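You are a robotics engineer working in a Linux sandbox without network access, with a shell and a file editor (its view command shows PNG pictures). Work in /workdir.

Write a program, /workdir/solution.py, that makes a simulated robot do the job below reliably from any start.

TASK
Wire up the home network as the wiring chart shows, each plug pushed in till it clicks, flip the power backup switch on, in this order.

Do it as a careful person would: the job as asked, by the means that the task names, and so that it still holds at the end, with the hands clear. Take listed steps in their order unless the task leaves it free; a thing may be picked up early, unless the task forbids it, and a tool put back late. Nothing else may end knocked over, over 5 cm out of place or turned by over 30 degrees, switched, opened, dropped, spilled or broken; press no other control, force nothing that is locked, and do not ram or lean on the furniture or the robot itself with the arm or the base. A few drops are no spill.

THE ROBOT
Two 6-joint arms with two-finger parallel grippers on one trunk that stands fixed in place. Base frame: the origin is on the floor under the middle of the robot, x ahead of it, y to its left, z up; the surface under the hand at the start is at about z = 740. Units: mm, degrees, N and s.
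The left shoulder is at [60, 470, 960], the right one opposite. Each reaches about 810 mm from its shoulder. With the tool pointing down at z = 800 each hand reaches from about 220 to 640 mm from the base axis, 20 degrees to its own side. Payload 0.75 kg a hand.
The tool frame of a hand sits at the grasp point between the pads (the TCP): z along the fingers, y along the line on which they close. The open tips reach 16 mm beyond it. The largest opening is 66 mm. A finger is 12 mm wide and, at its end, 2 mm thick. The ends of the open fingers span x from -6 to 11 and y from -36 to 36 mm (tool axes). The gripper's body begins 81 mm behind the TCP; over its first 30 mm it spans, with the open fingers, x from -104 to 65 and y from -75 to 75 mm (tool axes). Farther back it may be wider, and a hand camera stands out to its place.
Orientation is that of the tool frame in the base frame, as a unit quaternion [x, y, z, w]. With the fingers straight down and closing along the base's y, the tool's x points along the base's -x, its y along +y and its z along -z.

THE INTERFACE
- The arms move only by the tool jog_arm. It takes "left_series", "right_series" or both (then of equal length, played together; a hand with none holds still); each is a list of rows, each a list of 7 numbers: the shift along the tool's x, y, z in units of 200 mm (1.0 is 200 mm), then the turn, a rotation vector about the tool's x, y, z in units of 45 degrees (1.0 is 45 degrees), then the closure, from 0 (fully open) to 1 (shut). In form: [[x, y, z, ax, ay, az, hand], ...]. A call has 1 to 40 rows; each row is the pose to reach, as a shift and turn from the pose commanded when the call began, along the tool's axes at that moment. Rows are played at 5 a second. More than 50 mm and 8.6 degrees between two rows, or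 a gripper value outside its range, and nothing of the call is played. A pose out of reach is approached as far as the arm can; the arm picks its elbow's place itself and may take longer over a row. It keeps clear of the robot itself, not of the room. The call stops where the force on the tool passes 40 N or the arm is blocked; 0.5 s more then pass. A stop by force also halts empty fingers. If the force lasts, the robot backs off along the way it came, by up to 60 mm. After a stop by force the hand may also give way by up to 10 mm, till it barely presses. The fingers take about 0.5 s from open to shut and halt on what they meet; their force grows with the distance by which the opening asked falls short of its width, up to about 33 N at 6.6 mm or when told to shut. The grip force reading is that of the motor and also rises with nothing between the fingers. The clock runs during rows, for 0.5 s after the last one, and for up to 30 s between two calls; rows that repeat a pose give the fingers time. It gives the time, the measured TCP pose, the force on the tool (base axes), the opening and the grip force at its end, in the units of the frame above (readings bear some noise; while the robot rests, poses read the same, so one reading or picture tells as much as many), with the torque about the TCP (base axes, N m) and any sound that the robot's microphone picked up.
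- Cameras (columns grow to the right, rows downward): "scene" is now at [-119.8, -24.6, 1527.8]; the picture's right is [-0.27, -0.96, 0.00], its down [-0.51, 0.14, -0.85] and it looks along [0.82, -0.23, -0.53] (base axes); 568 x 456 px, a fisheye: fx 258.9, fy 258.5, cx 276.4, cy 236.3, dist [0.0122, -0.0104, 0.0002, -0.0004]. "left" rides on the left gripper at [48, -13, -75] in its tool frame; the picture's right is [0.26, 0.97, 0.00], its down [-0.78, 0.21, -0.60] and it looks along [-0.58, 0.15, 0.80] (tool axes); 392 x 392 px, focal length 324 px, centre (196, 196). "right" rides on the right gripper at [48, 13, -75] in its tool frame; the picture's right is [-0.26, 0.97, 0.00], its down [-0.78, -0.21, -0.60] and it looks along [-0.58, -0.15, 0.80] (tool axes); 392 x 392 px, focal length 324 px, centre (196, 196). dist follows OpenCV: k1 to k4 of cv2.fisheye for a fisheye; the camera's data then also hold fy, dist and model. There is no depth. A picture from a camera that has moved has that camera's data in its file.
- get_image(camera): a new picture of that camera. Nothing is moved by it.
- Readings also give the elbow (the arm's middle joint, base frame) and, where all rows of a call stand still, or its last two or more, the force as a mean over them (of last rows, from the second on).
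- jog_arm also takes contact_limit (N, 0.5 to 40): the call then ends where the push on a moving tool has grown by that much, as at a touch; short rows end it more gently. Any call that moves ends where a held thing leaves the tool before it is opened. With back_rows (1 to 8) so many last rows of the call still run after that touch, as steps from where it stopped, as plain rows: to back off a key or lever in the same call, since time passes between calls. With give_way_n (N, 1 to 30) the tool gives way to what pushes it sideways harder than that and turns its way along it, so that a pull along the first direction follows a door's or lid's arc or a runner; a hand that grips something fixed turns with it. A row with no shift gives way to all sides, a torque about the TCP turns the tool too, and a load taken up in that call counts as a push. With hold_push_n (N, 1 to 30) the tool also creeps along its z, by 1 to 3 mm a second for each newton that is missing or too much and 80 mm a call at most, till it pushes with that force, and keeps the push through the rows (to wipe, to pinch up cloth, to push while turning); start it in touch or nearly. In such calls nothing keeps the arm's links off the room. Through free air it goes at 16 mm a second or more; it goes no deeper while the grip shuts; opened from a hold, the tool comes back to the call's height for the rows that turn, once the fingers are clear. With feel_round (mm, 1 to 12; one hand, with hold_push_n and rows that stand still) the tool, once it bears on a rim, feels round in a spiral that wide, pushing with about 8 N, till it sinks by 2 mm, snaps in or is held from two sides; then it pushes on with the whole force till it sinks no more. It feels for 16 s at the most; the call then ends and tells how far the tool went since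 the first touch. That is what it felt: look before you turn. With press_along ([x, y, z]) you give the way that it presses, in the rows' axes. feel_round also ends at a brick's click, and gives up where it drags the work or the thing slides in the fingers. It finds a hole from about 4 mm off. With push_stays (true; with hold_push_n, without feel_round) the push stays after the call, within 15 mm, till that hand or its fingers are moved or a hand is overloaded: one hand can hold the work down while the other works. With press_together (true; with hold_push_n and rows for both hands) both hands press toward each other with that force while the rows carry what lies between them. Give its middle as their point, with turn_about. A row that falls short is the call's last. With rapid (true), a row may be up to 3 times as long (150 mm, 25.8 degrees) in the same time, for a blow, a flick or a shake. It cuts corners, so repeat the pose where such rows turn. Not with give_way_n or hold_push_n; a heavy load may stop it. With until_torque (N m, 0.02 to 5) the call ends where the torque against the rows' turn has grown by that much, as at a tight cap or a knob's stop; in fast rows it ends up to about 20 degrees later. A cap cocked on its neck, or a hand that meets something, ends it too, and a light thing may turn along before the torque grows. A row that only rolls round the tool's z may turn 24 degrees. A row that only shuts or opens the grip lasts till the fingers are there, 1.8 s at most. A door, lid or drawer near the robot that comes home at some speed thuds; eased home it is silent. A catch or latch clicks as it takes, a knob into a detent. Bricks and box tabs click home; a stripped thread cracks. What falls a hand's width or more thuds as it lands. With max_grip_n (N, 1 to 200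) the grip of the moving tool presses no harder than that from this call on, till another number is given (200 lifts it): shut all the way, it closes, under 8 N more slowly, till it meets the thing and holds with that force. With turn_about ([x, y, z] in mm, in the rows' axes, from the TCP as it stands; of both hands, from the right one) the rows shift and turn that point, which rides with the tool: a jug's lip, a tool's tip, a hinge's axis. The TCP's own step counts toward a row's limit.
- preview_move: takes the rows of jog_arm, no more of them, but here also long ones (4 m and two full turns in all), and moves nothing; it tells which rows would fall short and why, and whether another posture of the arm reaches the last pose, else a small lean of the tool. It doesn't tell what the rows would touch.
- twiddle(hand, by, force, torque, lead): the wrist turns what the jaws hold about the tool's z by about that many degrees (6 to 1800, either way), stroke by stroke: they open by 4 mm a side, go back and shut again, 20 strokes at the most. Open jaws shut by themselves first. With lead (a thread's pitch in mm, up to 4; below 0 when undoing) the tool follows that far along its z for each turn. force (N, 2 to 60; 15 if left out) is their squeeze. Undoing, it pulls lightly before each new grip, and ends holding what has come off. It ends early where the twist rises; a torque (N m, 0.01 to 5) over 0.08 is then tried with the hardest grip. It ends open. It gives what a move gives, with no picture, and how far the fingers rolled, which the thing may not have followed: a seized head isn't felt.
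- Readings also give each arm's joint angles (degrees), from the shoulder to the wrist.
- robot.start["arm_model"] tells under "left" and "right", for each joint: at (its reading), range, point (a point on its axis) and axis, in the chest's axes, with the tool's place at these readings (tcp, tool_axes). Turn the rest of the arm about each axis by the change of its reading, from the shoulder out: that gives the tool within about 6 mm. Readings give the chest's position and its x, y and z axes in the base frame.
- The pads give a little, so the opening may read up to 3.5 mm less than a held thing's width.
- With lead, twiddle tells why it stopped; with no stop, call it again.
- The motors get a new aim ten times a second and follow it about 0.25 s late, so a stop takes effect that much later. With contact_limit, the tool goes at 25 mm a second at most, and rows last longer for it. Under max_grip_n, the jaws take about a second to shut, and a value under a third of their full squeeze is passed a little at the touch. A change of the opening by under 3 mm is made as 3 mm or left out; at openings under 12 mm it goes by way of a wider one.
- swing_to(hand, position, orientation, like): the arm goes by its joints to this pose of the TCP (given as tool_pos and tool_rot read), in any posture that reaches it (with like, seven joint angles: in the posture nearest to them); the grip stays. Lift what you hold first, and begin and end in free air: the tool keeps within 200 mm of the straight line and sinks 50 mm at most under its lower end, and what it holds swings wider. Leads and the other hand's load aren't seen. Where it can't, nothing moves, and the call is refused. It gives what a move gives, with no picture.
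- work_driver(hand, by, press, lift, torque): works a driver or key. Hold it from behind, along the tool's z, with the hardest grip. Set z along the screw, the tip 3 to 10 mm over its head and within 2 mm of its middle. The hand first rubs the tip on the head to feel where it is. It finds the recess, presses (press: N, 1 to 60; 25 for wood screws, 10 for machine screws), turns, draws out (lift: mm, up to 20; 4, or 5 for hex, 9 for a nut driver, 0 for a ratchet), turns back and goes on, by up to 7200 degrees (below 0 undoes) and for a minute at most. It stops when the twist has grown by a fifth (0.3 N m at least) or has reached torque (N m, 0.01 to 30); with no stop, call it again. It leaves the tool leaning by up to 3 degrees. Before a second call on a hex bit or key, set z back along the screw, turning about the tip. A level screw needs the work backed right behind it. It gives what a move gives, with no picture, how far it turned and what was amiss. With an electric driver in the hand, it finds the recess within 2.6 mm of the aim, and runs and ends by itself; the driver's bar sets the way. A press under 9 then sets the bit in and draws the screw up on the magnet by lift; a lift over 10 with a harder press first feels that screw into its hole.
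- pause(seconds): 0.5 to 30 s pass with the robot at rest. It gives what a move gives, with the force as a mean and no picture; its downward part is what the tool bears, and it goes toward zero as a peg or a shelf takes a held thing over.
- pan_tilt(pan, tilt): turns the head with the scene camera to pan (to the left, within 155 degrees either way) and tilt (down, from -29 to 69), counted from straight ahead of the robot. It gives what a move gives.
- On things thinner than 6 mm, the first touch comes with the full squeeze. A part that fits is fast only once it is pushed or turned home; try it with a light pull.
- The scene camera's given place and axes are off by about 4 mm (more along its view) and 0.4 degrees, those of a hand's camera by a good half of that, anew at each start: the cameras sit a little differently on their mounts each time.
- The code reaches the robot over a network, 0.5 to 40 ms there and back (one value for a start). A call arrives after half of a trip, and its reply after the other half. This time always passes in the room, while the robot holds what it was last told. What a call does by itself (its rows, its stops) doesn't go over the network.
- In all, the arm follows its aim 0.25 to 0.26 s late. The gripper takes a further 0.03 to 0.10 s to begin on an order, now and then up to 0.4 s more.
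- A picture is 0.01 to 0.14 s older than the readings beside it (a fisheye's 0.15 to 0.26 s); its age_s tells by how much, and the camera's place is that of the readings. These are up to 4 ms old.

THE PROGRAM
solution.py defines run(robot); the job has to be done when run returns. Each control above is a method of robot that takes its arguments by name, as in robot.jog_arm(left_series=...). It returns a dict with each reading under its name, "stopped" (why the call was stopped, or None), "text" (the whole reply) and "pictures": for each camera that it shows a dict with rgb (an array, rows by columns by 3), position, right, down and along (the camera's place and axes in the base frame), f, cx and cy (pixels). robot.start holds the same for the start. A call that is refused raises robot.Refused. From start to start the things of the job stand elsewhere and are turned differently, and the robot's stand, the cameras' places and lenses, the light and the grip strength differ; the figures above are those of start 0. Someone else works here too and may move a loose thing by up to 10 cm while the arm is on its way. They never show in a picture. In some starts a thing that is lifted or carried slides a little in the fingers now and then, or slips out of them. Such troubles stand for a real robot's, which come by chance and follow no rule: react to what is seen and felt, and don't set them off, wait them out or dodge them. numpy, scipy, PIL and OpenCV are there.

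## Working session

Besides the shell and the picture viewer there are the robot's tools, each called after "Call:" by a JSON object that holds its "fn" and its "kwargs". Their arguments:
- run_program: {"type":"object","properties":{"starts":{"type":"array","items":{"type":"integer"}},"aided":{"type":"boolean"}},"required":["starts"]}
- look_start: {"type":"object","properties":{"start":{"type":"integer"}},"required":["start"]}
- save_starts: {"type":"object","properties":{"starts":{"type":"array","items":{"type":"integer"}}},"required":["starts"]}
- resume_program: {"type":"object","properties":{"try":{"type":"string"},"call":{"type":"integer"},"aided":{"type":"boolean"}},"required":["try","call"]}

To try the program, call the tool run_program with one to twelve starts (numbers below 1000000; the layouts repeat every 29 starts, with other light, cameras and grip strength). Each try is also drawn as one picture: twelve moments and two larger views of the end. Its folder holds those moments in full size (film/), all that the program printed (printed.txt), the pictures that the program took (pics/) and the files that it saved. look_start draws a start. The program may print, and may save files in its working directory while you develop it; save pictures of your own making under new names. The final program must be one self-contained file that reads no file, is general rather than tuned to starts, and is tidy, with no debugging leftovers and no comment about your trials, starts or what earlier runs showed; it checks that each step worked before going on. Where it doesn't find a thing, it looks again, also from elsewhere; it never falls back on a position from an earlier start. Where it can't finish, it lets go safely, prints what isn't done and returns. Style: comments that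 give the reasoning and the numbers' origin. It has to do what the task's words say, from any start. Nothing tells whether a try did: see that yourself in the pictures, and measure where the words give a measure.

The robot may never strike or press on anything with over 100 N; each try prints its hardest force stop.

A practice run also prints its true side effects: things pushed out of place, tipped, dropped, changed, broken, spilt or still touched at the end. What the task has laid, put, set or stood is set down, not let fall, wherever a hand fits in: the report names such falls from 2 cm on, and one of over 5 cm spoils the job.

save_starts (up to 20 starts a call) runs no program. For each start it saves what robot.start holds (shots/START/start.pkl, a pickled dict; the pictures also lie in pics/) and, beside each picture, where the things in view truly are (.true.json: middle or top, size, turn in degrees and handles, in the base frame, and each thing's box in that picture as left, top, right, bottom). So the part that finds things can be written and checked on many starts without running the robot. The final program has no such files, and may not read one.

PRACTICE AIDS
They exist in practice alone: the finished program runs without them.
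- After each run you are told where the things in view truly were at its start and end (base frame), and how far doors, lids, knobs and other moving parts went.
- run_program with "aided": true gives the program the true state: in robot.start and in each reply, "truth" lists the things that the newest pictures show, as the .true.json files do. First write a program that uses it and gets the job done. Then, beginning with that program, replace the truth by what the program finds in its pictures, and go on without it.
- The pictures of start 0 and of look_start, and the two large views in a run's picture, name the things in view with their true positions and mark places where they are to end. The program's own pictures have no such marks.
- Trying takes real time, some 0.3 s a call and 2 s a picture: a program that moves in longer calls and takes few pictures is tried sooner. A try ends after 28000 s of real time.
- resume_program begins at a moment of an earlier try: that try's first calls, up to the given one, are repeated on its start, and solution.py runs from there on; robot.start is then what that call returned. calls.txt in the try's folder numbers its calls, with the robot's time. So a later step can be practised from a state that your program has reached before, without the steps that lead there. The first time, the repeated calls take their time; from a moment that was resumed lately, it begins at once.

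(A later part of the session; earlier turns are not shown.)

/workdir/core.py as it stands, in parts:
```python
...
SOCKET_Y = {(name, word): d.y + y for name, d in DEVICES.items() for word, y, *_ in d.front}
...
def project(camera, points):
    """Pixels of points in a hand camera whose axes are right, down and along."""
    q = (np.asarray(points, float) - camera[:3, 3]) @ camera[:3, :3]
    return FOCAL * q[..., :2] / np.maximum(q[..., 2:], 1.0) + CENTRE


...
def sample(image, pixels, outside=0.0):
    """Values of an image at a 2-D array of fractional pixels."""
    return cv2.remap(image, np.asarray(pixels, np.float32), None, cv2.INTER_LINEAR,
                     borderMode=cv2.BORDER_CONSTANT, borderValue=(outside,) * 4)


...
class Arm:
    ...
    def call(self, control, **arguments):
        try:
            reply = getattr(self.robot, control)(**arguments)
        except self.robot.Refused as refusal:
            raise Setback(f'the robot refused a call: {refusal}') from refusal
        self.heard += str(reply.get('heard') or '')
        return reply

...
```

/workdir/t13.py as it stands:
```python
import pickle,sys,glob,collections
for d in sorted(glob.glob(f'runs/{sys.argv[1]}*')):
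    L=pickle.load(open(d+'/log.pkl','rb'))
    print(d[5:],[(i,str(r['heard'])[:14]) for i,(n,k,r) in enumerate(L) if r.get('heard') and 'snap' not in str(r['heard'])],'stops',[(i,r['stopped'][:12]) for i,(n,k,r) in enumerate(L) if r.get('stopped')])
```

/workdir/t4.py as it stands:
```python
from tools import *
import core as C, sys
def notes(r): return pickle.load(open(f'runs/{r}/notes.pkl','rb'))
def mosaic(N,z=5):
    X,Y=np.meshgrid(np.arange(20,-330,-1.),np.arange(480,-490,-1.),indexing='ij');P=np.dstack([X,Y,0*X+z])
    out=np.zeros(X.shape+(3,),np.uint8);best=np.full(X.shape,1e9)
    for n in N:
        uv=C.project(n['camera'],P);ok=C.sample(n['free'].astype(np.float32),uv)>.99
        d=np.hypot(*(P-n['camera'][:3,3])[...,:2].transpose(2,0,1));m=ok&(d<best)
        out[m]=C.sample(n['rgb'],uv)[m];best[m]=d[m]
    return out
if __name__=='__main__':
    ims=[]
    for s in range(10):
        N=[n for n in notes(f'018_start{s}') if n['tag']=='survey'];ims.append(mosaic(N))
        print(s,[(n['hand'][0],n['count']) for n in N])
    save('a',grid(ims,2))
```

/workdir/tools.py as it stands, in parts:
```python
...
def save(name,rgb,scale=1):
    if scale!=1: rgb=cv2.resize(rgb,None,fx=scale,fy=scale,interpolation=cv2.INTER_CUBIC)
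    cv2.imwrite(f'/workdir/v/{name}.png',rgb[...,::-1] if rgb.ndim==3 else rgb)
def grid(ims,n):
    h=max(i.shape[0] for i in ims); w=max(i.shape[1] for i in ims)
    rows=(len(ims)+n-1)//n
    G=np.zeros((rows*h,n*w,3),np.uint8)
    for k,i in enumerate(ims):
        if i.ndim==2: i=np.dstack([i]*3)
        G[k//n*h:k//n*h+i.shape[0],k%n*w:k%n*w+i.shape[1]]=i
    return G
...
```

Call:
{"fn": "run_program", "kwargs": {"starts": [14,9,11,3,15,16,17,18,19], "aided": true}}

```text
start 14: the program ran to its end; ended at 1367 s after 945 calls; force stops 1, the hardest at 40 N; side effects: none; picture: runs/027_start14/film.png
truly, at the start (base frame, mm): yellow network lead middle [366.0, 152.0, 743.0]; yellow network plug middle [501.0, 181.0, 746.0], turned -97.0 degrees; yellow network plug middle [492.0, 119.0, 746.0], turned -97.0 degrees; orange power lead middle [436.0, 98.0, 749.0]; orange power plug middle [498.0, 24.0, 746.0], turned -124.0 degrees; black power lead middle [294.0, 212.0, 743.0]; black power plug middle [377.0, 265.0, 746.0], turned -76.0 degrees; black power plug middle [393.0, 205.0, 746.0], turned -76.0 degrees; blue network lead middle [329.0, -226.0, 743.0]; blue network plug middle [436.0, -253.0, 746.0], turned -120.0 degrees; blue network plug middle [405.0, -306.0, 746.0], turned -120.0 degrees; purple usb lead middle [364.0, -437.0, 743.0]; green audio lead middle [268.0, -41.0, 743.0]; green audio plug middle [379.0, 8.0, 745.0], turned -81.0 degrees; green audio plug middle [388.0, -54.0, 745.0], turned -81.0 degrees; power backup switch middle [606.0, 145.0, 811.0], turned to -11.0 degrees (shut -11.0, open 11.0)
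truly, at the end (base frame, mm): yellow network lead middle [426.0, 145.0, 760.0]; orange power lead middle [441.0, 202.0, 778.0]; orange power plug middle [534.0, 170.0, 781.0], turned -90.0 degrees; black power lead middle [441.0, 86.0, 766.0]; blue network lead middle [433.0, -93.0, 761.0]; purple usb lead middle [434.0, -252.0, 761.0]; purple usb plug middle [533.0, -315.0, 779.0], turned -90.0 degrees; green audio lead middle [427.0, -321.0, 761.0]; green audio plug middle [536.0, -407.0, 780.0], turned -90.0 degrees; power backup switch middle [606.0, 145.0, 811.0], turned to 11.0 degrees (shut -11.0, open 11.0); blue tape gun middle [412.0, 514.0, 769.0], turned 10.0 degrees; memory module middle [400.0, -715.0, 769.0], turned -90.0 degrees; memory module middle [444.0, -715.0, 769.0], turned -90.0 degrees; network card middle [484.0, -712.0, 778.0], turned -90.0 degrees; graphics card middle [540.0, -714.0, 782.0], turned -90.0 degrees; slotted foam holder middle [518.0, -715.0, 754.0], turned -90.0 degrees
truly, parts that move: power backup switch turns from -11 (shut) to 11 (open) degrees: -11 at the start, -11 to 11 on the way, 11 at the end; brown carton back bottom flap turns from 90 (shut) to 0 (open) degrees: 0 at the start, 0 to 0 on the way, 0 at the end; brown carton back wall turns from 90 (shut) to 0 (open) degrees: 178 at the start, 178 to 178 on the way, 178 at the end
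orange lead: the fingers closed to 0.0 mm on the cable
All leads are plugged in and the switch is on.

start 9: the program ran to its end; ended at 1472 s after 989 calls; force stops 0; side effects: none; picture: runs/027_start9/film.png
truly, at the start (base frame, mm): yellow network lead middle [306.0, 147.0, 743.0]; yellow network plug middle [420.0, 219.0, 746.0], turned -71.0 degrees; yellow network plug middle [440.0, 160.0, 746.0], turned -71.0 degrees; orange power lead middle [406.0, 29.0, 743.0]; orange power plug middle [474.0, 100.0, 746.0], turned -62.0 degrees; orange power plug middle [503.0, 46.0, 746.0], turned -62.0 degrees; black power lead middle [433.0, 486.0, 743.0]; blue network lead middle [324.0, -141.0, 743.0]; blue network plug middle [434.0, -138.0, 746.0], turned -105.0 degrees; blue network plug middle [418.0, -198.0, 746.0], turned -106.0 degrees; purple usb lead middle [377.0, -228.0, 743.0]; green audio lead middle [388.0, -100.0, 746.0]; green audio plug middle [474.0, -21.0, 745.0], turned -56.0 degrees; green audio plug middle [509.0, -72.0, 745.0], turned -56.0 degrees; power backup switch middle [606.0, 245.0, 811.0], turned to -11.0 degrees (shut -11.0, open 11.0)
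truly, at the end (base frame, mm): yellow network lead middle [427.0, 247.0, 758.0]; orange power lead middle [442.0, 307.0, 765.0]; orange power plug middle [534.0, 270.0, 780.0], turned -90.0 degrees; black power lead middle [441.0, 186.0, 765.0]; blue network lead middle [433.0, 8.0, 761.0]; purple usb lead middle [434.0, -153.0, 760.0]; green audio lead middle [443.0, -219.0, 766.0]; power backup switch middle [606.0, 245.0, 811.0], turned to 10.9 degrees (shut -11.0, open 11.0); memory module middle [400.0, -615.0, 769.0], turned -90.0 degrees; memory module middle [444.0, -615.0, 769.0], turned -90.0 degrees; blue tape gun middle [412.0, 614.0, 769.0], turned 10.0 degrees; network card middle [484.0, -612.0, 778.0], turned -90.0 degrees; graphics card middle [540.0, -614.0, 782.0], turned -90.0 degrees; slotted foam holder middle [518.0, -615.0, 754.0], turned -90.0 degrees; disk drive middle [588.0, -615.0, 786.0], turned -90.0 degrees; disk drive middle [634.0, -615.0, 786.0], turned -90.0 degrees
truly, parts that move: power backup switch turns from -11 (shut) to 11 (open) degrees: -11 at the start, -11 to 10.9 on the way, 10.9 at the end; brown carton back bottom flap turns from 90 (shut) to 0 (open) degrees: 0 at the start, 0 to 0 on the way, 0 at the end; brown carton back wall turns from 90 (shut) to 0 (open) degrees: 178 at the start, 178 to 178 on the way, 178 at the end
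All leads are plugged in and the switch is on.

start 11: the program ran to its end; ended at 1759 s after 1187 calls; force stops 1, the hardest at 40 N; side effects: none; picture: runs/027_start11/film.png
truly, at the start (base frame, mm): yellow network lead middle [316.0, 356.0, 743.0]; yellow network plug middle [451.0, 356.0, 746.0], turned -101.0 degrees; yellow network plug middle [437.0, 296.0, 746.0], turned -104.0 degrees; orange power lead middle [328.0, 133.0, 747.0]; orange power plug middle [355.0, 235.0, 746.0], turned -32.0 degrees; orange power plug middle [427.0, 169.0, 746.0], turned -53.0 degrees; black power lead middle [428.0, 418.0, 743.0]; black power plug middle [500.0, 486.0, 746.0], turned -65.0 degrees; black power plug middle [527.0, 430.0, 746.0], turned -65.0 degrees; blue network lead middle [333.0, -9.0, 743.0]; blue network plug middle [444.0, -4.0, 746.0], turned -104.0 degrees; blue network plug middle [429.0, -65.0, 746.0], turned -104.0 degrees; purple usb lead middle [412.0, -163.0, 743.0]; purple usb plug middle [519.0, -144.0, 745.0], turned -97.0 degrees; purple usb plug middle [512.0, -206.0, 745.0], turned -97.0 degrees; green audio lead middle [327.0, 136.0, 743.0]
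truly, at the end (base frame, mm): yellow network lead middle [426.0, 349.0, 758.0]; orange power lead middle [457.0, 411.0, 768.0]; orange power plug middle [533.0, 370.0, 780.0], turned -90.0 degrees; black power lead middle [469.0, 257.0, 775.0]; blue network lead middle [433.0, 110.0, 761.0]; purple usb lead middle [434.0, -53.0, 761.0]; green audio lead middle [427.0, -121.0, 761.0]; power backup switch middle [606.0, 345.0, 811.0], turned to 11.0 degrees (shut -11.0, open 11.0); memory module middle [400.0, -515.0, 769.0], turned -90.0 degrees; memory module middle [444.0, -515.0, 769.0], turned -90.0 degrees; network card middle [484.0, -512.0, 778.0], turned -90.0 degrees; graphics card middle [540.0, -514.0, 782.0], turned -90.0 degrees; slotted foam holder middle [518.0, -515.0, 754.0], turned -90.0 degrees; disk drive middle [588.0, -515.0, 786.0], turned -90.0 degrees; disk drive middle [634.0, -515.0, 786.0], turned -90.0 degrees; blue tape gun middle [412.0, 714.0, 769.0], turned 10.0 degrees
truly, parts that move: power backup switch turns from -11 (shut) to 11 (open) degrees: -11 at the start, -11 to 11 on the way, 11 at the end
orange plug: the plug is no longer where it was
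black lead: the fingers closed to 0.0 mm on the cable
green lead: the left hand was stopped on its way
green lead: the fingers closed to 12.9 mm on the cable
All leads are plugged in and the switch is on.

start 3: the program ran to its end; ended at 1526 s after 1028 calls; force stops 0; side effects: none; picture: runs/027_start3/film.png
truly, at the start (base frame, mm): yellow network lead middle [316.0, 170.0, 743.0]; yellow network plug middle [448.0, 197.0, 746.0], turned -92.0 degrees; yellow network plug middle [447.0, 135.0, 746.0], turned -92.0 degrees; orange power lead middle [416.0, -25.0, 743.0]; orange power plug middle [477.0, 52.0, 746.0], turned -56.0 degrees; orange power plug middle [511.0, 1.0, 746.0], turned -56.0 degrees; black power lead middle [385.0, 285.0, 743.0]; black power plug middle [480.0, 313.0, 746.0], turned -92.0 degrees; black power plug middle [478.0, 251.0, 746.0], turned -92.0 degrees; blue network lead middle [413.0, -236.0, 744.0]; blue network plug middle [510.0, -222.0, 746.0], turned -111.0 degrees; blue network plug middle [520.0, -291.0, 746.0], turned -103.0 degrees; purple usb lead middle [265.0, -336.0, 743.0]; purple usb plug middle [367.0, -300.0, 745.0], turned -87.0 degrees; purple usb plug middle [370.0, -362.0, 745.0], turned -87.0 degrees; green audio lead middle [385.0, -176.0, 744.0]
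truly, at the end (base frame, mm): yellow network lead middle [426.0, 198.0, 759.0]; orange power lead middle [441.0, 256.0, 766.0]; orange power plug middle [534.0, 220.0, 779.0], turned -90.0 degrees; black power lead middle [441.0, 135.0, 766.0]; blue network lead middle [433.0, -47.0, 762.0]; purple usb lead middle [434.0, -202.0, 761.0]; green audio lead middle [428.0, -265.0, 762.0]; green audio plug middle [536.0, -357.0, 780.0], turned 90.0 degrees; power backup switch middle [606.0, 195.0, 811.0], turned to 11.0 degrees (shut -11.0, open 11.0); blue tape gun middle [412.0, 564.0, 769.0], turned 10.0 degrees; memory module middle [400.0, -665.0, 769.0], turned -90.0 degrees; memory module middle [444.0, -665.0, 769.0], turned -90.0 degrees; network card middle [484.0, -662.0, 778.0], turned -90.0 degrees; graphics card middle [540.0, -664.0, 782.0], turned -90.0 degrees; slotted foam holder middle [518.0, -665.0, 754.0], turned -90.0 degrees; disk drive middle [588.0, -665.0, 786.0], turned -90.0 degrees
truly, parts that move: power backup switch turns from -11 (shut) to 11 (open) degrees: -11 at the start, -11 to 11 on the way, 11 at the end
All leads are plugged in and the switch is on.

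start 15: the program ran to its end; ended at 1454 s after 985 calls; force stops 0; side effects: none; picture: runs/027_start15/film.png
truly, at the start (base frame, mm): yellow network lead middle [319.0, 229.0, 743.0]; yellow network plug middle [453.0, 240.0, 746.0], turned -98.0 degrees; yellow network plug middle [444.0, 179.0, 746.0], turned -98.0 degrees; orange power lead middle [340.0, 124.0, 745.0]; orange power plug middle [438.0, 110.0, 746.0], turned -115.0 degrees; orange power plug middle [411.0, 54.0, 746.0], turned -116.0 degrees; black power lead middle [367.0, 329.0, 743.0]; black power plug middle [456.0, 372.0, 746.0], turned -83.0 degrees; black power plug middle [464.0, 310.0, 746.0], turned -83.0 degrees; blue network lead middle [305.0, -191.0, 744.0]; blue network plug middle [384.0, -108.0, 746.0], turned -56.0 degrees; blue network plug middle [405.0, -163.0, 746.0], turned -54.0 degrees; purple usb lead middle [325.0, -264.0, 743.0]; purple usb plug middle [427.0, -229.0, 745.0], turned -88.0 degrees; purple usb plug middle [431.0, -288.0, 745.0], turned -86.0 degrees; green audio lead middle [391.0, 74.0, 743.0]
truly, at the end (base frame, mm): yellow network lead middle [426.0, 249.0, 759.0]; orange power lead middle [441.0, 307.0, 765.0]; orange power plug middle [533.0, 270.0, 779.0], turned -90.0 degrees; black power lead middle [441.0, 189.0, 765.0]; blue network lead middle [433.0, 8.0, 761.0]; purple usb lead middle [434.0, -154.0, 760.0]; green audio lead middle [451.0, -233.0, 766.0]; power backup switch middle [606.0, 245.0, 811.0], turned to 11.0 degrees (shut -11.0, open 11.0); memory module middle [400.0, -615.0, 769.0], turned -90.0 degrees; memory module middle [444.0, -615.0, 769.0], turned -90.0 degrees; blue tape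 gun middle [412.0, 614.0, 769.0], turned 10.0 degrees; network card middle [484.0, -612.0, 778.0], turned -90.0 degrees; graphics card middle [540.0, -614.0, 782.0], turned -90.0 degrees; slotted foam holder middle [518.0, -615.0, 754.0], turned -90.0 degrees; disk drive middle [588.0, -615.0, 786.0], turned -90.0 degrees; disk drive middle [634.0, -615.0, 786.0], turned -90.0 degrees
truly, parts that move: power backup switch turns from -11 (shut) to 11 (open) degrees: -11 at the start, -11 to 11 on the way, 11 at the end
All leads are plugged in and the switch is on.

start 16: the program ran to its end; ended at 1735 s after 1127 calls; force stops 1, the hardest at 40 N; side effects: none; picture: runs/027_start16/film.png
truly, at the start (base frame, mm): yellow network lead middle [349.0, 262.0, 744.0]; yellow network plug middle [475.0, 287.0, 746.0], turned -95.0 degrees; yellow network plug middle [484.0, 229.0, 746.0], turned -93.0 degrees; orange power lead middle [435.0, 53.0, 743.0]; orange power plug middle [499.0, 34.0, 746.0], turned -92.0 degrees; orange power plug middle [497.0, -28.0, 746.0], turned -92.0 degrees; black power lead middle [361.0, 337.0, 744.0]; black power plug middle [434.0, 406.0, 746.0], turned -64.0 degrees; black power plug middle [458.0, 349.0, 746.0], turned -64.0 degrees; blue network lead middle [271.0, -195.0, 744.0]; blue network plug middle [359.0, -121.0, 746.0], turned -60.0 degrees; blue network plug middle [359.0, -157.0, 747.0], turned -46.0 degrees; purple usb lead middle [311.0, -254.0, 744.0]; purple usb plug middle [420.0, -238.0, 745.0], turned -95.0 degrees; purple usb plug middle [408.0, -290.0, 745.0], turned -93.0 degrees; green audio lead middle [298.0, 37.0, 743.0]
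truly, at the end (base frame, mm): yellow network lead middle [426.0, 248.0, 759.0]; yellow network plug middle [535.0, 107.0, 780.0], turned -91.0 degrees; orange power lead middle [465.0, 350.0, 774.0]; black power lead middle [441.0, 184.0, 767.0]; blue network lead middle [436.0, -23.0, 765.0]; blue network plug middle [533.0, 60.0, 781.0], turned -82.0 degrees; blue network plug middle [532.0, -49.0, 781.0], turned -83.0 degrees; purple usb lead middle [438.0, -132.0, 765.0]; green audio lead middle [370.0, -73.0, 753.0]; memory module middle [400.0, -615.0, 769.0], turned -90.0 degrees; blue tape gun middle [412.0, 614.0, 769.0], turned 10.0 degrees; memory module middle [444.0, -615.0, 769.0], turned -90.0 degrees; network card middle [484.0, -612.0, 778.0], turned -90.0 degrees; graphics card middle [540.0, -614.0, 782.0], turned -90.0 degrees; slotted foam holder middle [518.0, -615.0, 754.0], turned -90.0 degrees; disk drive middle [588.0, -615.0, 786.0], turned -90.0 degrees
truly, parts that move: power backup switch turns from -11 (shut) to 11 (open) degrees: -11 at the start, -11 to -11 on the way, -11 at the end
green plug: the right hand was stopped on its way
green lead: the fingers closed to 0.0 mm on the cable
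Not done: green lead to desk speaker IN, power backup switch

start 17: the program ran to its end; ended at 1389 s after 929 calls; force stops 0; side effects: none; picture: runs/027_start17/film.png
truly, at the start (base frame, mm): yellow network lead middle [312.0, 169.0, 743.0]; yellow network plug middle [430.0, 234.0, 746.0], turned -74.0 degrees; yellow network plug middle [447.0, 175.0, 746.0], turned -75.0 degrees; orange power lead middle [369.0, 101.0, 743.0]; orange power plug middle [465.0, 125.0, 746.0], turned -94.0 degrees; black power lead middle [420.0, 324.0, 743.0]; black power plug middle [515.0, 352.0, 746.0], turned -92.0 degrees; black power plug middle [513.0, 290.0, 746.0], turned -92.0 degrees; blue network lead middle [267.0, -134.0, 743.0]; blue network plug middle [367.0, -86.0, 746.0], turned -81.0 degrees; blue network plug middle [377.0, -147.0, 746.0], turned -81.0 degrees; purple usb lead middle [278.0, -296.0, 743.0]; purple usb plug middle [370.0, -239.0, 745.0], turned -75.0 degrees; purple usb plug middle [387.0, -299.0, 745.0], turned -75.0 degrees; green audio lead middle [387.0, -43.0, 743.0]; green audio plug middle [500.0, -66.0, 745.0], turned -108.0 degrees
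truly, at the end (base frame, mm): yellow network lead middle [427.0, 248.0, 758.0]; orange power lead middle [441.0, 306.0, 767.0]; orange power plug middle [534.0, 270.0, 780.0], turned -90.0 degrees; black power lead middle [441.0, 186.0, 764.0]; blue network lead middle [433.0, 9.0, 761.0]; purple usb lead middle [434.0, -153.0, 761.0]; green audio lead middle [428.0, -212.0, 762.0]; green audio plug middle [536.0, -307.0, 780.0], turned -90.0 degrees; power backup switch middle [606.0, 245.0, 811.0], turned to 10.9 degrees (shut -11.0, open 11.0); memory module middle [400.0, -615.0, 769.0], turned -90.0 degrees; memory module middle [444.0, -615.0, 769.0], turned -90.0 degrees; blue tape gun middle [412.0, 614.0, 769.0], turned 10.0 degrees; network card middle [484.0, -612.0, 778.0], turned -90.0 degrees; graphics card middle [540.0, -614.0, 782.0], turned -90.0 degrees; slotted foam holder middle [518.0, -615.0, 754.0], turned -90.0 degrees; disk drive middle [588.0, -615.0, 786.0], turned -90.0 degrees
truly, parts that move: power backup switch turns from -11 (shut) to 11 (open) degrees: -11 at the start, -11 to 10.9 on the way, 10.9 at the end
All leads are plugged in and the switch is on.

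start 18: the program ran to its end; ended at 2456 s after 1484 calls; force stops 3, the hardest at 50 N; side effects: none; picture: runs/027_start18/film.png
truly, at the start (base frame, mm): yellow network lead middle [369.0, 235.0, 743.0]; yellow network plug middle [502.0, 213.0, 746.0], turned -113.0 degrees; yellow network plug middle [478.0, 155.0, 746.0], turned -113.0 degrees; orange power lead middle [390.0, 8.0, 744.0]; orange power plug middle [439.0, 86.0, 746.0], turned -53.0 degrees; orange power plug middle [491.0, 41.0, 746.0], turned -60.0 degrees; black power lead middle [373.0, 345.0, 743.0]; black power plug middle [446.0, 412.0, 746.0], turned -66.0 degrees; black power plug middle [472.0, 356.0, 746.0], turned -66.0 degrees; blue network lead middle [339.0, -147.0, 743.0]; blue network plug middle [450.0, -140.0, 746.0], turned -103.0 degrees; blue network plug middle [436.0, -201.0, 746.0], turned -103.0 degrees; purple usb lead middle [356.0, -255.0, 743.0]; purple usb plug middle [465.0, -256.0, 745.0], turned -107.0 degrees; purple usb plug middle [446.0, -316.0, 745.0], turned -107.0 degrees; green audio lead middle [326.0, -4.0, 743.0]
truly, at the end (base frame, mm): yellow network lead middle [427.0, 242.0, 760.0]; orange power lead middle [450.0, 304.0, 777.0]; orange power plug middle [534.0, 270.0, 780.0], turned -90.0 degrees; black power lead middle [441.0, 186.0, 764.0]; black power plug middle [534.0, 220.0, 780.0], turned -90.0 degrees; blue network lead middle [434.0, 9.0, 759.0]; purple usb lead middle [434.0, -154.0, 762.0]; green audio lead middle [382.0, 118.0, 754.0]; green audio plug middle [265.0, 278.0, 745.0], turned 38.0 degrees; memory module middle [400.0, -615.0, 769.0], turned -90.0 degrees; memory module middle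 [444.0, -615.0, 769.0], turned -90.0 degrees; network card middle [484.0, -612.0, 778.0], turned -90.0 degrees; graphics card middle [540.0, -614.0, 782.0], turned -90.0 degrees; slotted foam holder middle [518.0, -615.0, 754.0], turned -90.0 degrees; disk drive middle [588.0, -615.0, 786.0], turned -90.0 degrees; blue tape gun middle [412.0, 614.0, 769.0], turned 10.0 degrees
truly, parts that move: power backup switch turns from -11 (shut) to 11 (open) degrees: -11 at the start, -11 to -11 on the way, -11 at the end
orange plug: the fingers closed to 5.4 mm on the plug
orange plug: the fingers closed to 8.5 mm on the plug
orange plug: the plug is no longer where it was
orange plug: the plug is no longer where it was
orange plug: the plug is no longer where it was
orange plug: the plug is no longer where it was
orange plug: the plug is no longer where it was
orange plug: the plug is no longer where it was
orange plug: the plug has shifted in the fingers
orange plug: the plug is no longer where it was
orange plug: the plug is no longer where it was
orange plug: the plug is no longer where it was
orange plug: the plug is no longer where it was
orange plug: the plug lies so that the hand can't take it
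orange plug: the plug lies so that the hand can't take it
orange plug: the plug lies so that the hand can't take it
orange plug: the plug has shifted in the fingers
solution.py:1431: RuntimeWarning: Mean of empty slice.
  tool = tool_pose((*plugs.mean(0), 20), np.degrees(np.arctan2(pointing[1], pointing[0])), pitch)
  ret = um.true_divide(
 (30 * on_plan(crowding, plugs, 1).mean() + 6 * on_plan(clutter, whole, 1).mean()
                 ~~~~~~~^^^^^^^^^^^^^^^^^^^^
  File "solution.py", line 1154, in on_plan
    return sample(image.astype(np.float32), (np.atleast_2d(places) - PLAN[0, 0])[None, :, ::-1], outside)[0]
           ~~~~~~^^^^^^^^^^^^^^^^^^^^^^^^^^^^^^^^^^^^^^^^^^^^^^^^^^^^^^^^^^^^^^^^^^^^^^^^^^^^^^^^^^^^^^^^
  File "solution.py", line 145, in sample
    return cv2.remap(image, np.asarray(pixels, np.float32), None, cv2.INTER_LINEAR,
           ~~~~~~~~~^^^^^^^^^^^^^^^^^^^^^^^^^^^^^^^^^^^^^^^^^^^^^^^^^^^^^^^^^^^^^^^
                     borderMode=cv2.BORDER_CONSTANT, borderValue=(outside,) * 4)
                     ^^^^^^^^^^^^^^^^^^^^^^^^^^^^^^^^^^^^^^^^^^^^^^^^^^^^^^^^^^^
cv2.error: OpenCV(4.12.0) /io/opencv/modules/imgproc/src/imgwarp.cpp:1703: error: (-215:Assertion failed) !_map1.empty() in function 'remap'

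start 19: the program ran to its end; ended at 1434 s after 964 calls; force stops 2, the hardest at 50 N; side effects: none; picture: runs/027_start19/film.png
truly, at the start (base frame, mm): yellow network lead middle [354.0, 322.0, 743.0]; yellow network plug middle [489.0, 319.0, 746.0], turned -105.0 degrees; yellow network plug middle [473.0, 259.0, 746.0], turned -105.0 degrees; orange power lead middle [370.0, 131.0, 743.0]; orange power plug middle [465.0, 161.0, 746.0], turned -54.0 degrees; black power lead middle [429.0, 503.0, 743.0]; black power plug middle [508.0, 564.0, 746.0], turned -70.0 degrees; black power plug middle [529.0, 505.0, 746.0], turned -70.0 degrees; blue network lead middle [367.0, -15.0, 743.0]; blue network plug middle [476.0, 2.0, 746.0], turned -98.0 degrees; blue network plug middle [468.0, -60.0, 746.0], turned -98.0 degrees; purple usb lead middle [278.0, -166.0, 743.0]; purple usb plug middle [377.0, -121.0, 745.0], turned -82.0 degrees; purple usb plug middle [386.0, -183.0, 745.0], turned -82.0 degrees; green audio lead middle [291.0, 68.0, 744.0]; green audio plug middle [389.0, 139.0, 746.0], turned -68.0 degrees
truly, at the end (base frame, mm): yellow network lead middle [427.0, 348.0, 759.0]; orange power lead middle [441.0, 406.0, 766.0]; orange power plug middle [534.0, 370.0, 780.0], turned -90.0 degrees; black power lead middle [441.0, 286.0, 766.0]; blue network lead middle [433.0, 109.0, 761.0]; purple usb lead middle [434.0, -52.0, 761.0]; green audio lead middle [434.0, -115.0, 775.0]; power backup switch middle [606.0, 345.0, 811.0], turned to 11.0 degrees (shut -11.0, open 11.0); memory module middle [400.0, -515.0, 769.0], turned -90.0 degrees; memory module middle [444.0, -515.0, 769.0], turned -90.0 degrees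; network card middle [484.0, -512.0, 778.0], turned -90.0 degrees; graphics card middle [540.0, -514.0, 782.0], turned -90.0 degrees; slotted foam holder middle [518.0, -515.0, 754.0], turned -90.0 degrees; disk drive middle [588.0, -515.0, 786.0], turned -90.0 degrees; disk drive middle [634.0, -515.0, 786.0], turned -90.0 degrees; blue tape gun middle [412.0, 714.0, 769.0], turned 10.0 degrees
truly, parts that move: power backup switch turns from -11 (shut) to 11 (open) degrees: -11 at the start, -11 to 11 on the way, 11 at the end
green lead: the fingers closed to 9.3 mm on the cable
green lead: the fingers closed to 9.3 mm on the cable
All leads are plugged in and the switch is on.
```

```bash
cd /workdir; python tr.py 027 | grep -v "SWITCH\|CHECK gr" | cut -c1-190; python t13.py 027
```

```text
027_start3 [1027] H 13 m 2 b 0
   [212] DRAG black from call 183 left [(-225, 249, -100), (-323, 256, -99), (-326, 347, -127)] -> [(-233, 229, -37), (-187, 287, -35)]
   [342] DRAG orange from call 317 right [(-190, -79, 118), (-253, -116, 118), (-253, -116, 118)] -> [(-154, -4, 39), (-98, -71, 32)]
   [575] purple [-181 -335] yaw 3 x0.0 right p22 -175 room [14 14] cov 0 end 1 [3 1 -3] m m m H
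   [768] DRAG green from call 735 right [(-227, -26, 62), (-298, 19, 58), (-303, -312, 148)] -> [(-164, -188, 23)]
   [792] CHECK pop pu-0.5/0.96 pu0.0/0.96 bl1.0/0.94 bl0.0/0.00 bl0.0/0.00 bl0.0/0.00 ye-0.0/0.96 bl1.7/0.84 bl1.0/0.87 or0.2/0.95 or0.6/0.98 ye0.1/0.99 9
   [792] SWEEP blue 0 n=2
   [883] DRAG green from call 851 right [(-286, -266, 139), (-286, -266, 139), (-254, -450, 172)] -> [(-283, -267, 87), (-213, -250, 105)]
027_start9 [988] H 12 m 1 b 1
   [48] SWEEP 0 n=11
   [223] DRAG black from call 198 left [(-172, 411, -93), (-250, 439, -93), (-250, 439, -93)] -> [(-142, 343, -34), (-94, 413, -27)]
   [281] black [-139 254] yaw 57 x0.0 left p22 None room [14 2] cov 0 end 2 [57 1 3] lay [-190 272] 76
   [386] DRAG orange from call 360 left [(-196, -83, -72), (-278, -121, -72), (-278, -121, -72)] -> [(-152, -26, 28), (-124, -104, 22)]
   [450] SWEEP orange 0 n=6
   [463] SWEEP orange 1 n=7
   [544] DRAG purple from call 516 right off [(-232, -273, 62), (-246, -267, 62), (-253, -416, 111)] -> [(-136, -297, 34), (-71, -377, 24)]
   [547] blue [-116 -224] yaw -15 x0.0 right p26 None room [3 14] cov 0 end 1 [-16 3 -3] lay [-130 -96] 8
   [838] DRAG green from call 809 right [(-258, -123, 97), (-300, -127, 97), (-303, -432, 158)] -> [(-227, -258, 47), (-247, -257, 77)]
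027_start11 [1186] H 14 m 2 b 1
   [344] SWEEP orange 0 n=7
   [349] orange [-167 207] yaw -68 x0.0 left p22 256 room [4 2] cov 0 end 2 !plug is no longer where it w
   [366] orange [-128 129] yaw -125 x0.0 left p22 None room [3 2] cov 4 end 2 [-124 2 5] lay [-210 240] -170
   [411] CHECK pop ye0.5/0.99 or0.4/0.98 bl-2.2/0.33 bl-1.6/0.17 bl-0.3/0.21 bl0.4/0.23 bl0.0/0.00 bl0.0/0.00 bl0.0/0.00 bl0.0/0.00 ye1.2/0.93 3
   [440] DRAG black from call 412 left [(-200, 238, -137), (-327, 319, -133), (-326, -4, -51)] -> [(-232, 26, -35), (-171, 158, 57)]
   [465] DRAG black from call 441 left [(-315, 55, -56), (-325, 52, -56), (-327, -6, -29)] -> [(-255, 3, -28), (-196, 132, 56)]
   [487] DRAG black from call 466 left [(-326, 12, -23), (-326, 12, -23), (-247, -45, 27)] -> [(-264, 6, -21), (-211, 120, 56)]
   [780] purple [-28 -329] yaw -6 x0.0 right p26 None room [14 14] cov 0 end 1 [-6 1 -1] lay [-130 -176] 23
   [978] DRAG green from call 952 left [(-296, -36, -90), (-321, -31, -83), (-328, -265, -30)] -> [(-98, -54, -19), (-116, -114, -14)]
   [1002] DRAG green from call 979 left [(-288, -19, -119), (-303, -14, -119), (-298, -315, -35)] -> [(-99, -54, -19), (-116, -114, -14)]
   [1033] DRAG green from call 1003 right [(-291, -54, 120), (-303, -52, 120), (-302, -319, 188)] -> [(-183, -174, 53), (-234, -135, 54)]
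027_start14 [944] H 12 m 1 b 2
   [107] DRAG orange from call 79 left off [(-163, 111, -76), (-322, 188, -78), (-329, 97, -39)] -> [(-186, 137, -11), (-198, 82, -7)]
   [355] DRAG orange from call 327 left [(-326, 148, -158), (-326, 148, -158), (-248, 355, 133)] -> [(-203, 83, -13), (-204, 131, -24)]
   [387] DRAG orange from call 356 left [(-329, 163, 12), (-329, 163, 12), (-299, 338, -39)] -> [(-245, 215, -68), (-322, 194, -79)]
   [775] DRAG green from call 752 right [(-328, -61, 4), (-328, -61, 4), (-303, -392, 67)] -> [(-326, -215, 79), (-257, -231, 75)]
027_start15 [984] H 12 m 1 b 0
   [239] DRAG black from call 210 left [(-240, 228, -79), (-322, 225, -80), (-326, 368, -125)] -> [(-192, 294, -41), (-244, 242, -45)]
   [382] DRAG orange from call 350 left [(-241, 102, -127), (-254, 115, -127), (-251, 419, -165)] -> [(-258, 266, -80), (-207, 271, -84)]
   [492] blue [-166 -194] yaw 34 x0.0 right p26 None room [14 14] cov 1 end 1 [33 3 -3] lay [-160 -128] 7
   [772] DRAG green from call 738 left [(-275, 281, -148), (-296, 322, -147), (-303, 352, -147)] -> [(-207, 184, -69), (-257, 170, -63)]
   [775] green [-207 184] yaw -69 x0.0 left p26 None room [4 14] cov 0 end 1 [-68 2 9] lay [-160 -144] -77
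   [870] SWEEP green 0 n=0
   [883] SWEEP green 1 n=1
027_start16 [1126] H 11 m 0 b 1
   [211] DRAG black from call 184 left [(-198, 179, -45), (-274, 99, -45), (-274, 41, -32)] -> [(-167, 151, 40), (-157, 134, -13)]
   [241] DRAG black from call 212 left [(-304, 94, -74), (-321, 86, -83), (-327, -3, -42)] -> [(-236, 124, 38), (-216, 109, 52)]
   [298] black [-198 171] yaw 93 x0.0 left p22 None room [14 0] cov 0 end 2 [93 2 6] lay [-230 168] 104
   [404] DRAG orange from call 377 left [(-149, 21, -136), (-317, 220, -132), (-326, 219, -129)] -> [(-227, 159, -1), (-232, 99, 5)]
   [586] SWEEP blue 0 n=5
   [596] blue [-69 -80] yaw 25 x0.0 right p26 None room [14 14] cov 0 end 2 [25 0 -1] lay [-130 -16] 56
   [783] green [-146 -101] yaw 2 x0.0 right p22 -392.5 room [1 0] cov 5 end 1 [2 2 -3] lay [-220 -248] -55
   [846] DRAG green from call 819 right [(-206, -255, -19), (-195, -307, -19), (-244, -429, -36)] -> [(-216, -249, -52)]
   [902] SWEEP green 0 n=0
   [915] SWEEP green 1 n=0
   [929] SWEEP green 2 n=0
   [943] SWEEP green 3 n=0
   [957] SWEEP green 4 n=0
   [971] SWEEP green 0 n=0
   [985] SWEEP green 1 n=0
   [999] SWEEP green 2 n=0
   [1013] SWEEP green 3 n=0
   [1027] SWEEP green 4 n=0
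   [1041] SWEEP green 0 n=0
   [1055] SWEEP green 1 n=0
   [1069] SWEEP green 2 n=0
   [1083] SWEEP green 3 n=0
   [1097] SWEEP green 4 n=0
   [1126] CHECK ye0.9/0.98 or0.8/0.98 or0.7/0.97 bl2.0/0.86 bl0.8/0.84 ye0.1/0.95 bl-0.6/0.89 bl-1.7/0.93 pu0.6/0.97 gr1.0/0.98 pu0.3/0.98 11
027_start17 [928] H 12 m 1 b 0
   [214] DRAG black from call 185 left [(-191, 237, -96), (-323, 244, -95), (-326, 336, -123)] -> [(-187, 281, -34), (-230, 223, -36)]
   [350] DRAG orange from call 320 left [(-240, 21, -101), (-323, 33, -99), (-322, -18, -80)] -> [(-173, -30, 9), (-190, 51, 14)]
   [409] SWEEP orange 0 n=6
   [422] SWEEP orange 1 n=7
   [482] blue [-183 -171] yaw 9 x0.0 right p26 None room [2 14] cov 1 end 1 [9 1 -1] lay [-260 -56] 57
   [757] DRAG green from call 729 right [(-228, -82, 55), (-320, -25, 50), (-325, -265, 117)] -> [(-151, -163, 46), (-211, -122, 48)]
027_start18 [1466] H 10 m 1 b 2
   [216] DRAG black from call 188 left [(-228, 230, -70), (-247, 222, -70), (-243, -102, -13)] -> [(-178, 37, 75), (-250, 56, 80)]
   [437] DRAG green from call 405 left off [(-283, 193, -135), (-326, 237, -131), (-327, 268, -139)] -> [(-216, 131, -102), (-260, 91, -76)]
   [466] DRAG green from call 438 left off [(-268, 296, 10), (-280, 377, 10), (-329, 374, 22)] -> [(-240, 213, -114), (-274, 180, -74)]
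   [469] orange [-222 223] yaw -81 x0.0 left p22 None room [14 0] cov 4 end 2 [-80 1 12] lay [-130 312] -33
   [502] orange [-124 247] yaw -30 x0.0 left p22 None room [3 0] cov 9 end 2 [-30 1 3]
   [529] orange [-121 241] yaw -32 x0.0 left p22 None room [3 0] cov 9 end 2 [-31 3 5] !fingers closed to 5.4 mm on 
   [556] orange [-119 235] yaw -32 x0.0 left p22 185 room [4 1] cov 7 end 2 [-33 -3 4] !fingers closed to 8.5 mm on 
   [580] orange [-171 172] yaw -90 x0.0 left p22 185 room [14 0] cov 3 end 2 !plug is no longer where it w
   [596] orange [-170 115] yaw 3 x0.0 left p22 None room [1 1] cov 0 end 2 !plug is no longer where it w
   [612] orange [-162 101] yaw 74 x0.0 left p22 None room [1 0] cov 7 end 2 !plug is no longer where it w
   [628] orange [-152 88] yaw 81 x0.0 left p22 None room [3 0] cov 8 end 2 !plug is no longer where it w
   [644] orange [-144 77] yaw 81 x0.0 left p22 None room [3 0] cov 5 end 2 !plug is no longer where it w
   [660] orange [-166 78] yaw -70 x0.0 left p22 185 room [1 0] cov 0 end 2 !plug is no longer where it w
   [676] orange [-166 78] yaw -72 x0.0 left p22 185 room [0 0] cov 0 end 2 [-71 16 -33] s !plug has shifted in the fing lay [-220 64] -90
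   [775] DRAG TUG orange from call 752 [-166 75] [[-157, 229], [-79, 320]] -> [(-123, 270, 159)]
   [777] DRAG TUG orange from call 776 [-123 270] None -> [(-125, 270, 156)]
   [777] SWEEP orange 0 n=7
   [785] orange [-161 286] yaw -123 x0.0 left p22 185 room [0 14] cov 0 end 2 !plug is no longer where it w
   [830] DRAG green from call 801 left off [(-207, 198, -151), (-151, 242, -151), (-249, 328, -85)] -> [(-278, 248, -119), (-212, 169, -113)]
   [834] orange [-162 331] yaw 121 x0.0 left p22 185 room [14 14] cov 0 end 2 !plug is no longer where it w
   [852] orange [-171 325] yaw 136 x0.0 left p22 185 room [14 14] cov 0 end 2 !plug is no longer where it w
   [870] orange [-177 320] yaw 148 x0.0 left p22 185 room [14 14] cov 0 end 2 !plug is no longer where it w
   [888] orange [-181 313] yaw 160 x0.0 left p15 None room [14 14] cov 0 end 2 [161 3 -3] !plug lies so that the hand c
   [906] orange [-181 313] yaw 160 x0.0 left p15 None room [14 14] cov 0 end 2 [161 4 -4] !plug lies so that the hand c
   [924] orange [-181 313] yaw 160 x0.0 left p15 None room [14 14] cov 0 end 2 [161 1 -4] lay [-180 312] 161
   [955] orange [-178 312] yaw 154 x0.0 left p0 None room [14 14] cov 0 end 2 [156 5 -6] lay [-180 312] 157
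   [986] orange [-180 310] yaw 152 x0.0 left p14 185 room [14 14] cov 0 end 2 [163 3 14] !plug lies so that the hand c
   [1002] DRAG TUG orange from call 1001 [-180 306] None -> [(-181, 306, 163)]
   [1002] SWEEP orange 0 n=7
   [1008] DRAG TUG orange from call 1007 [-180 306] None -> [(-181, 306, 163)]
   [1008] SWEEP orange 1 n=8
   [1032] DRAG TUG orange from call 1011 [-179 307] [[-156, 266], [-173, 201]] -> [(-157, 268, 142)]
   [1036] orange [-159 269] yaw 140 x0.0 left p22 185 room [3 1] cov 0 end 2 [141 7 21] !plug has shifted in the fing lay [-220 200] 169
   [1097] DRAG green from call 1071 left off [(-169, 304, 15), (-108, 400, 15), (-249, 431, 64)] -> [(-271, 268, -89), (-155, 250, -79)]
   [1169] blue [-100 -226] yaw -13 x0.0 right p26 None room [14 14] cov 0 end 1 [-14 2 -3] lay [-130 -80] 18
   [1265] SWEEP blue 0 n=5
   [1450] green [-155 250] yaw -79 x0.0 left p26 None room [7 14] cov 0 end 1 [-78 1 9] lay [-130 -160] -84
027_start19 [963] H 12 m 0 b 1
   [212] DRAG black from call 184 left [(-173, 289, -68), (-323, 239, -71), (-323, 178, -53)] -> [(-229, 305, 36), (-189, 241, 35)]
   [339] DRAG orange from call 314 left [(-217, -96, -41), (-244, -117, -41), (-244, -117, -41)] -> [(-146, 6, 38), (-108, -51, 38)]
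   [708] DRAG green from call 681 left [(-203, 184, -120), (-217, 256, -120), (-253, 285, -110)] -> [(-198, 184, 60)]
   [739] DRAG green from call 709 left [(-210, 164, -118), (-223, 225, -118), (-253, 254, -113)] -> [(-150, -67, -53)]
   [765] DRAG green from call 740 left [(-246, 280, -132), (-259, 334, -132), (-284, 334, -125)] -> [(-249, 271, 77)]
   [768] green [-249 271] yaw 77 x1.0 left p26 None room [14 14] cov 0 end 1 [77 -2 12] lay [-210 -192] -36
027_start11 [(385, 'pop'), (386, 'pop'), (1182, 'click')] stops [(970, 'stopped in r'), (994, 'stopped in r')]
027_start14 [(940, 'click')] stops [(346, 'stopped in r')]
027_start15 [(980, 'click')] stops []
027_start16 [] stops [(802, 'stopped in r')]
027_start17 [(924, 'click')] stops []
027_start18 [(655, 'thud')] stops [(547, 'stopped in r'), (571, 'stopped in r'), (733, 'stopped in r')]
027_start19 [(959, 'click')] stops [(750, 'stopped in r'), (753, 'stopped in r')]
027_start3 [(754, 'pop'), (1023, 'click')] stops []
027_start9 [(984, 'click')] stops []
```

```bash
cd /workdir; python tr.py 027 -a | grep -A3 "TOW" | grep -v "blue\|purple\|^--\|CHECK" | cut -c1-150; cat > t30.py <<'E'
from t4 import *
# mosaics of the table at given calls: run call...
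ims=[]
for a in sys.argv[1:]:
    run,calls=a.split(':');N=notes(run)
    for upto in map(int,calls.split(',')):
        X,Y=np.meshgrid(np.arange(20,-350,-1.),np.arange(480,-490,-1.),indexing='ij');P=np.dstack([X,Y,0*X+np.interp(X,[-140,-38],[3,25])])
        m=np.zeros(X.shape+(3,),np.uint8)
        for n in [n for n in N if n['tag']=='look' and n['call']<=upto]:
            uv=C.project(n['camera'],P);ok=C.sample(n['free'].astype(np.float32),uv)>.99
            ok&=np.hypot(*(P-n['camera'][:3,3])[...,:2].transpose(2,0,1))<n['camera'][2,3]*.9
            m=(m*.97).astype(np.uint8);m[ok]=C.sample(n['rgb'],uv)[ok]
        m=(255*(m/255.)**.7).astype(np.uint8)
        for y in C.SOCKET_Y.values(): cv2.circle(m,(int(480-y),10),4,(255,255,255),-1)
        for x in (-100,-200,-300): cv2.line(m,(0,20-x),(12,20-x),(255,255,255),1)
        cv2.putText(m,f'{run[4:]} {upto}',(3,360),0,.7,(255,255,0),2)
        ims.append(cv2.resize(m,None,fx=.8,fy=.8,interpolation=cv2.INTER_AREA))
save('a',grid(ims,2))
E
python t30.py 027_start18:48,216,340,404,437,466 027_start16:783,846
```

```text
   [347] orange [-154 -4] yaw 39 x0.0 left p22 256 room [14 14] cov 0 end 1 [39 1 -1] lay TOW [-98 -71] H
   [406] orange [-215 137] yaw -98 x0.0 left p22 185 room [14 14] cov 0 end 2 [-97 3 1] H
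   [390] orange [-152 -25] yaw 28 x0.0 left p22 256 room [14 14] cov 0 end 1 [28 1 0] lay TOW [-124 -104] H
   [450] SWEEP orange 0 n=6
   [463] SWEEP orange 1 n=7
   [469] orange [-211 136] yaw -97 x0.0 left p22 185 room [13 14] cov 0 end 2 [-96 1 10] H
   [290] orange [-121 -16] yaw 37 x1.0 left p22 185 room [14 13] cov 0 end 1 [38 5 2] lay TOW [-121 -16] H
   [344] SWEEP orange 0 n=7
   [349] orange [-167 207] yaw -68 x0.0 left p22 256 room [4 2] cov 0 end 2 !plug is no longer where it w
   [366] orange [-128 129] yaw -125 x0.0 left p22 None room [3 2] cov 4 end 2 [-124 2 5] lay [-210 240] -170
   [1036] green [-183 -173] yaw 54 x0.0 right p22 -392.5 room [14 14] cov 0 end 1 [54 2 -2] lay TOW [-234 -135] H
   [1099] green [-210 -186] yaw 87 x0.0 right p42 -219 room [14 14] cov 0 end 2 [87 2 -10] H
   [1171] SWITCH False 
   [353] orange [-189 51] yaw 13 x0.0 left p22 256 room [14 14] cov 0 end 1 [14 1 1] lay TOW [-173 -30] H
   [409] SWEEP orange 0 n=6
   [422] SWEEP orange 1 n=7
   [430] orange [-212 138] yaw -97 x0.0 left p22 185 room [13 14] cov 0 end 2 [-97 0 0] H
   [760] green [-151 -163] yaw 47 x0.0 right p22 -392.5 room [14 14] cov 0 end 1 [47 2 -2] lay TOW [-211 -122] H
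   [821] green [-202 -179] yaw 93 x0.0 right p22 -219 room [14 14] cov 0 end 2 [93 -1 -12] m H
   [913] SWITCH False 
   [351] orange [-109 3] yaw 37 x0.0 left p22 256 room [14 14] cov 0 end 1 [38 1 2] lay TOW [-57 -44] H
   [437] DRAG green from call 405 left off [(-283, 193, -135), (-326, 237, -131), (-327, 268, -139)] -> [(-216, 131, -102), (-260, 91, -76)]
   [466] DRAG green from call 438 left off [(-268, 296, 10), (-280, 377, 10), (-329, 374, 22)] -> [(-240, 213, -114), (-274, 180, -74)]
   [469] orange [-222 223] yaw -81 x0.0 left p22 None room [14 0] cov 4 end 2 [-80 1 12] lay [-130 312] -33
   [342] orange [-146 6] yaw 38 x0.0 left p22 256 room [14 14] cov 0 end 1 [38 1 1] lay TOW [-108 -51] H
   [398] orange [-213 89] yaw -88 x0.0 left p22 185 room [14 14] cov 0 end 2 [-88 1 1] H
   [807] green [-209 -191] yaw -45 x0.0 right p22 -392.5 room [14 14] cov 0 end 1 [-45 2 -1] lay TOW [-186 -62] H
   [870] green [-223 -238] yaw 103 x0.0 right p38 -219 room [14 14] cov 0 end 2 [103 1 -3] H
   [948] SWITCH False 
```

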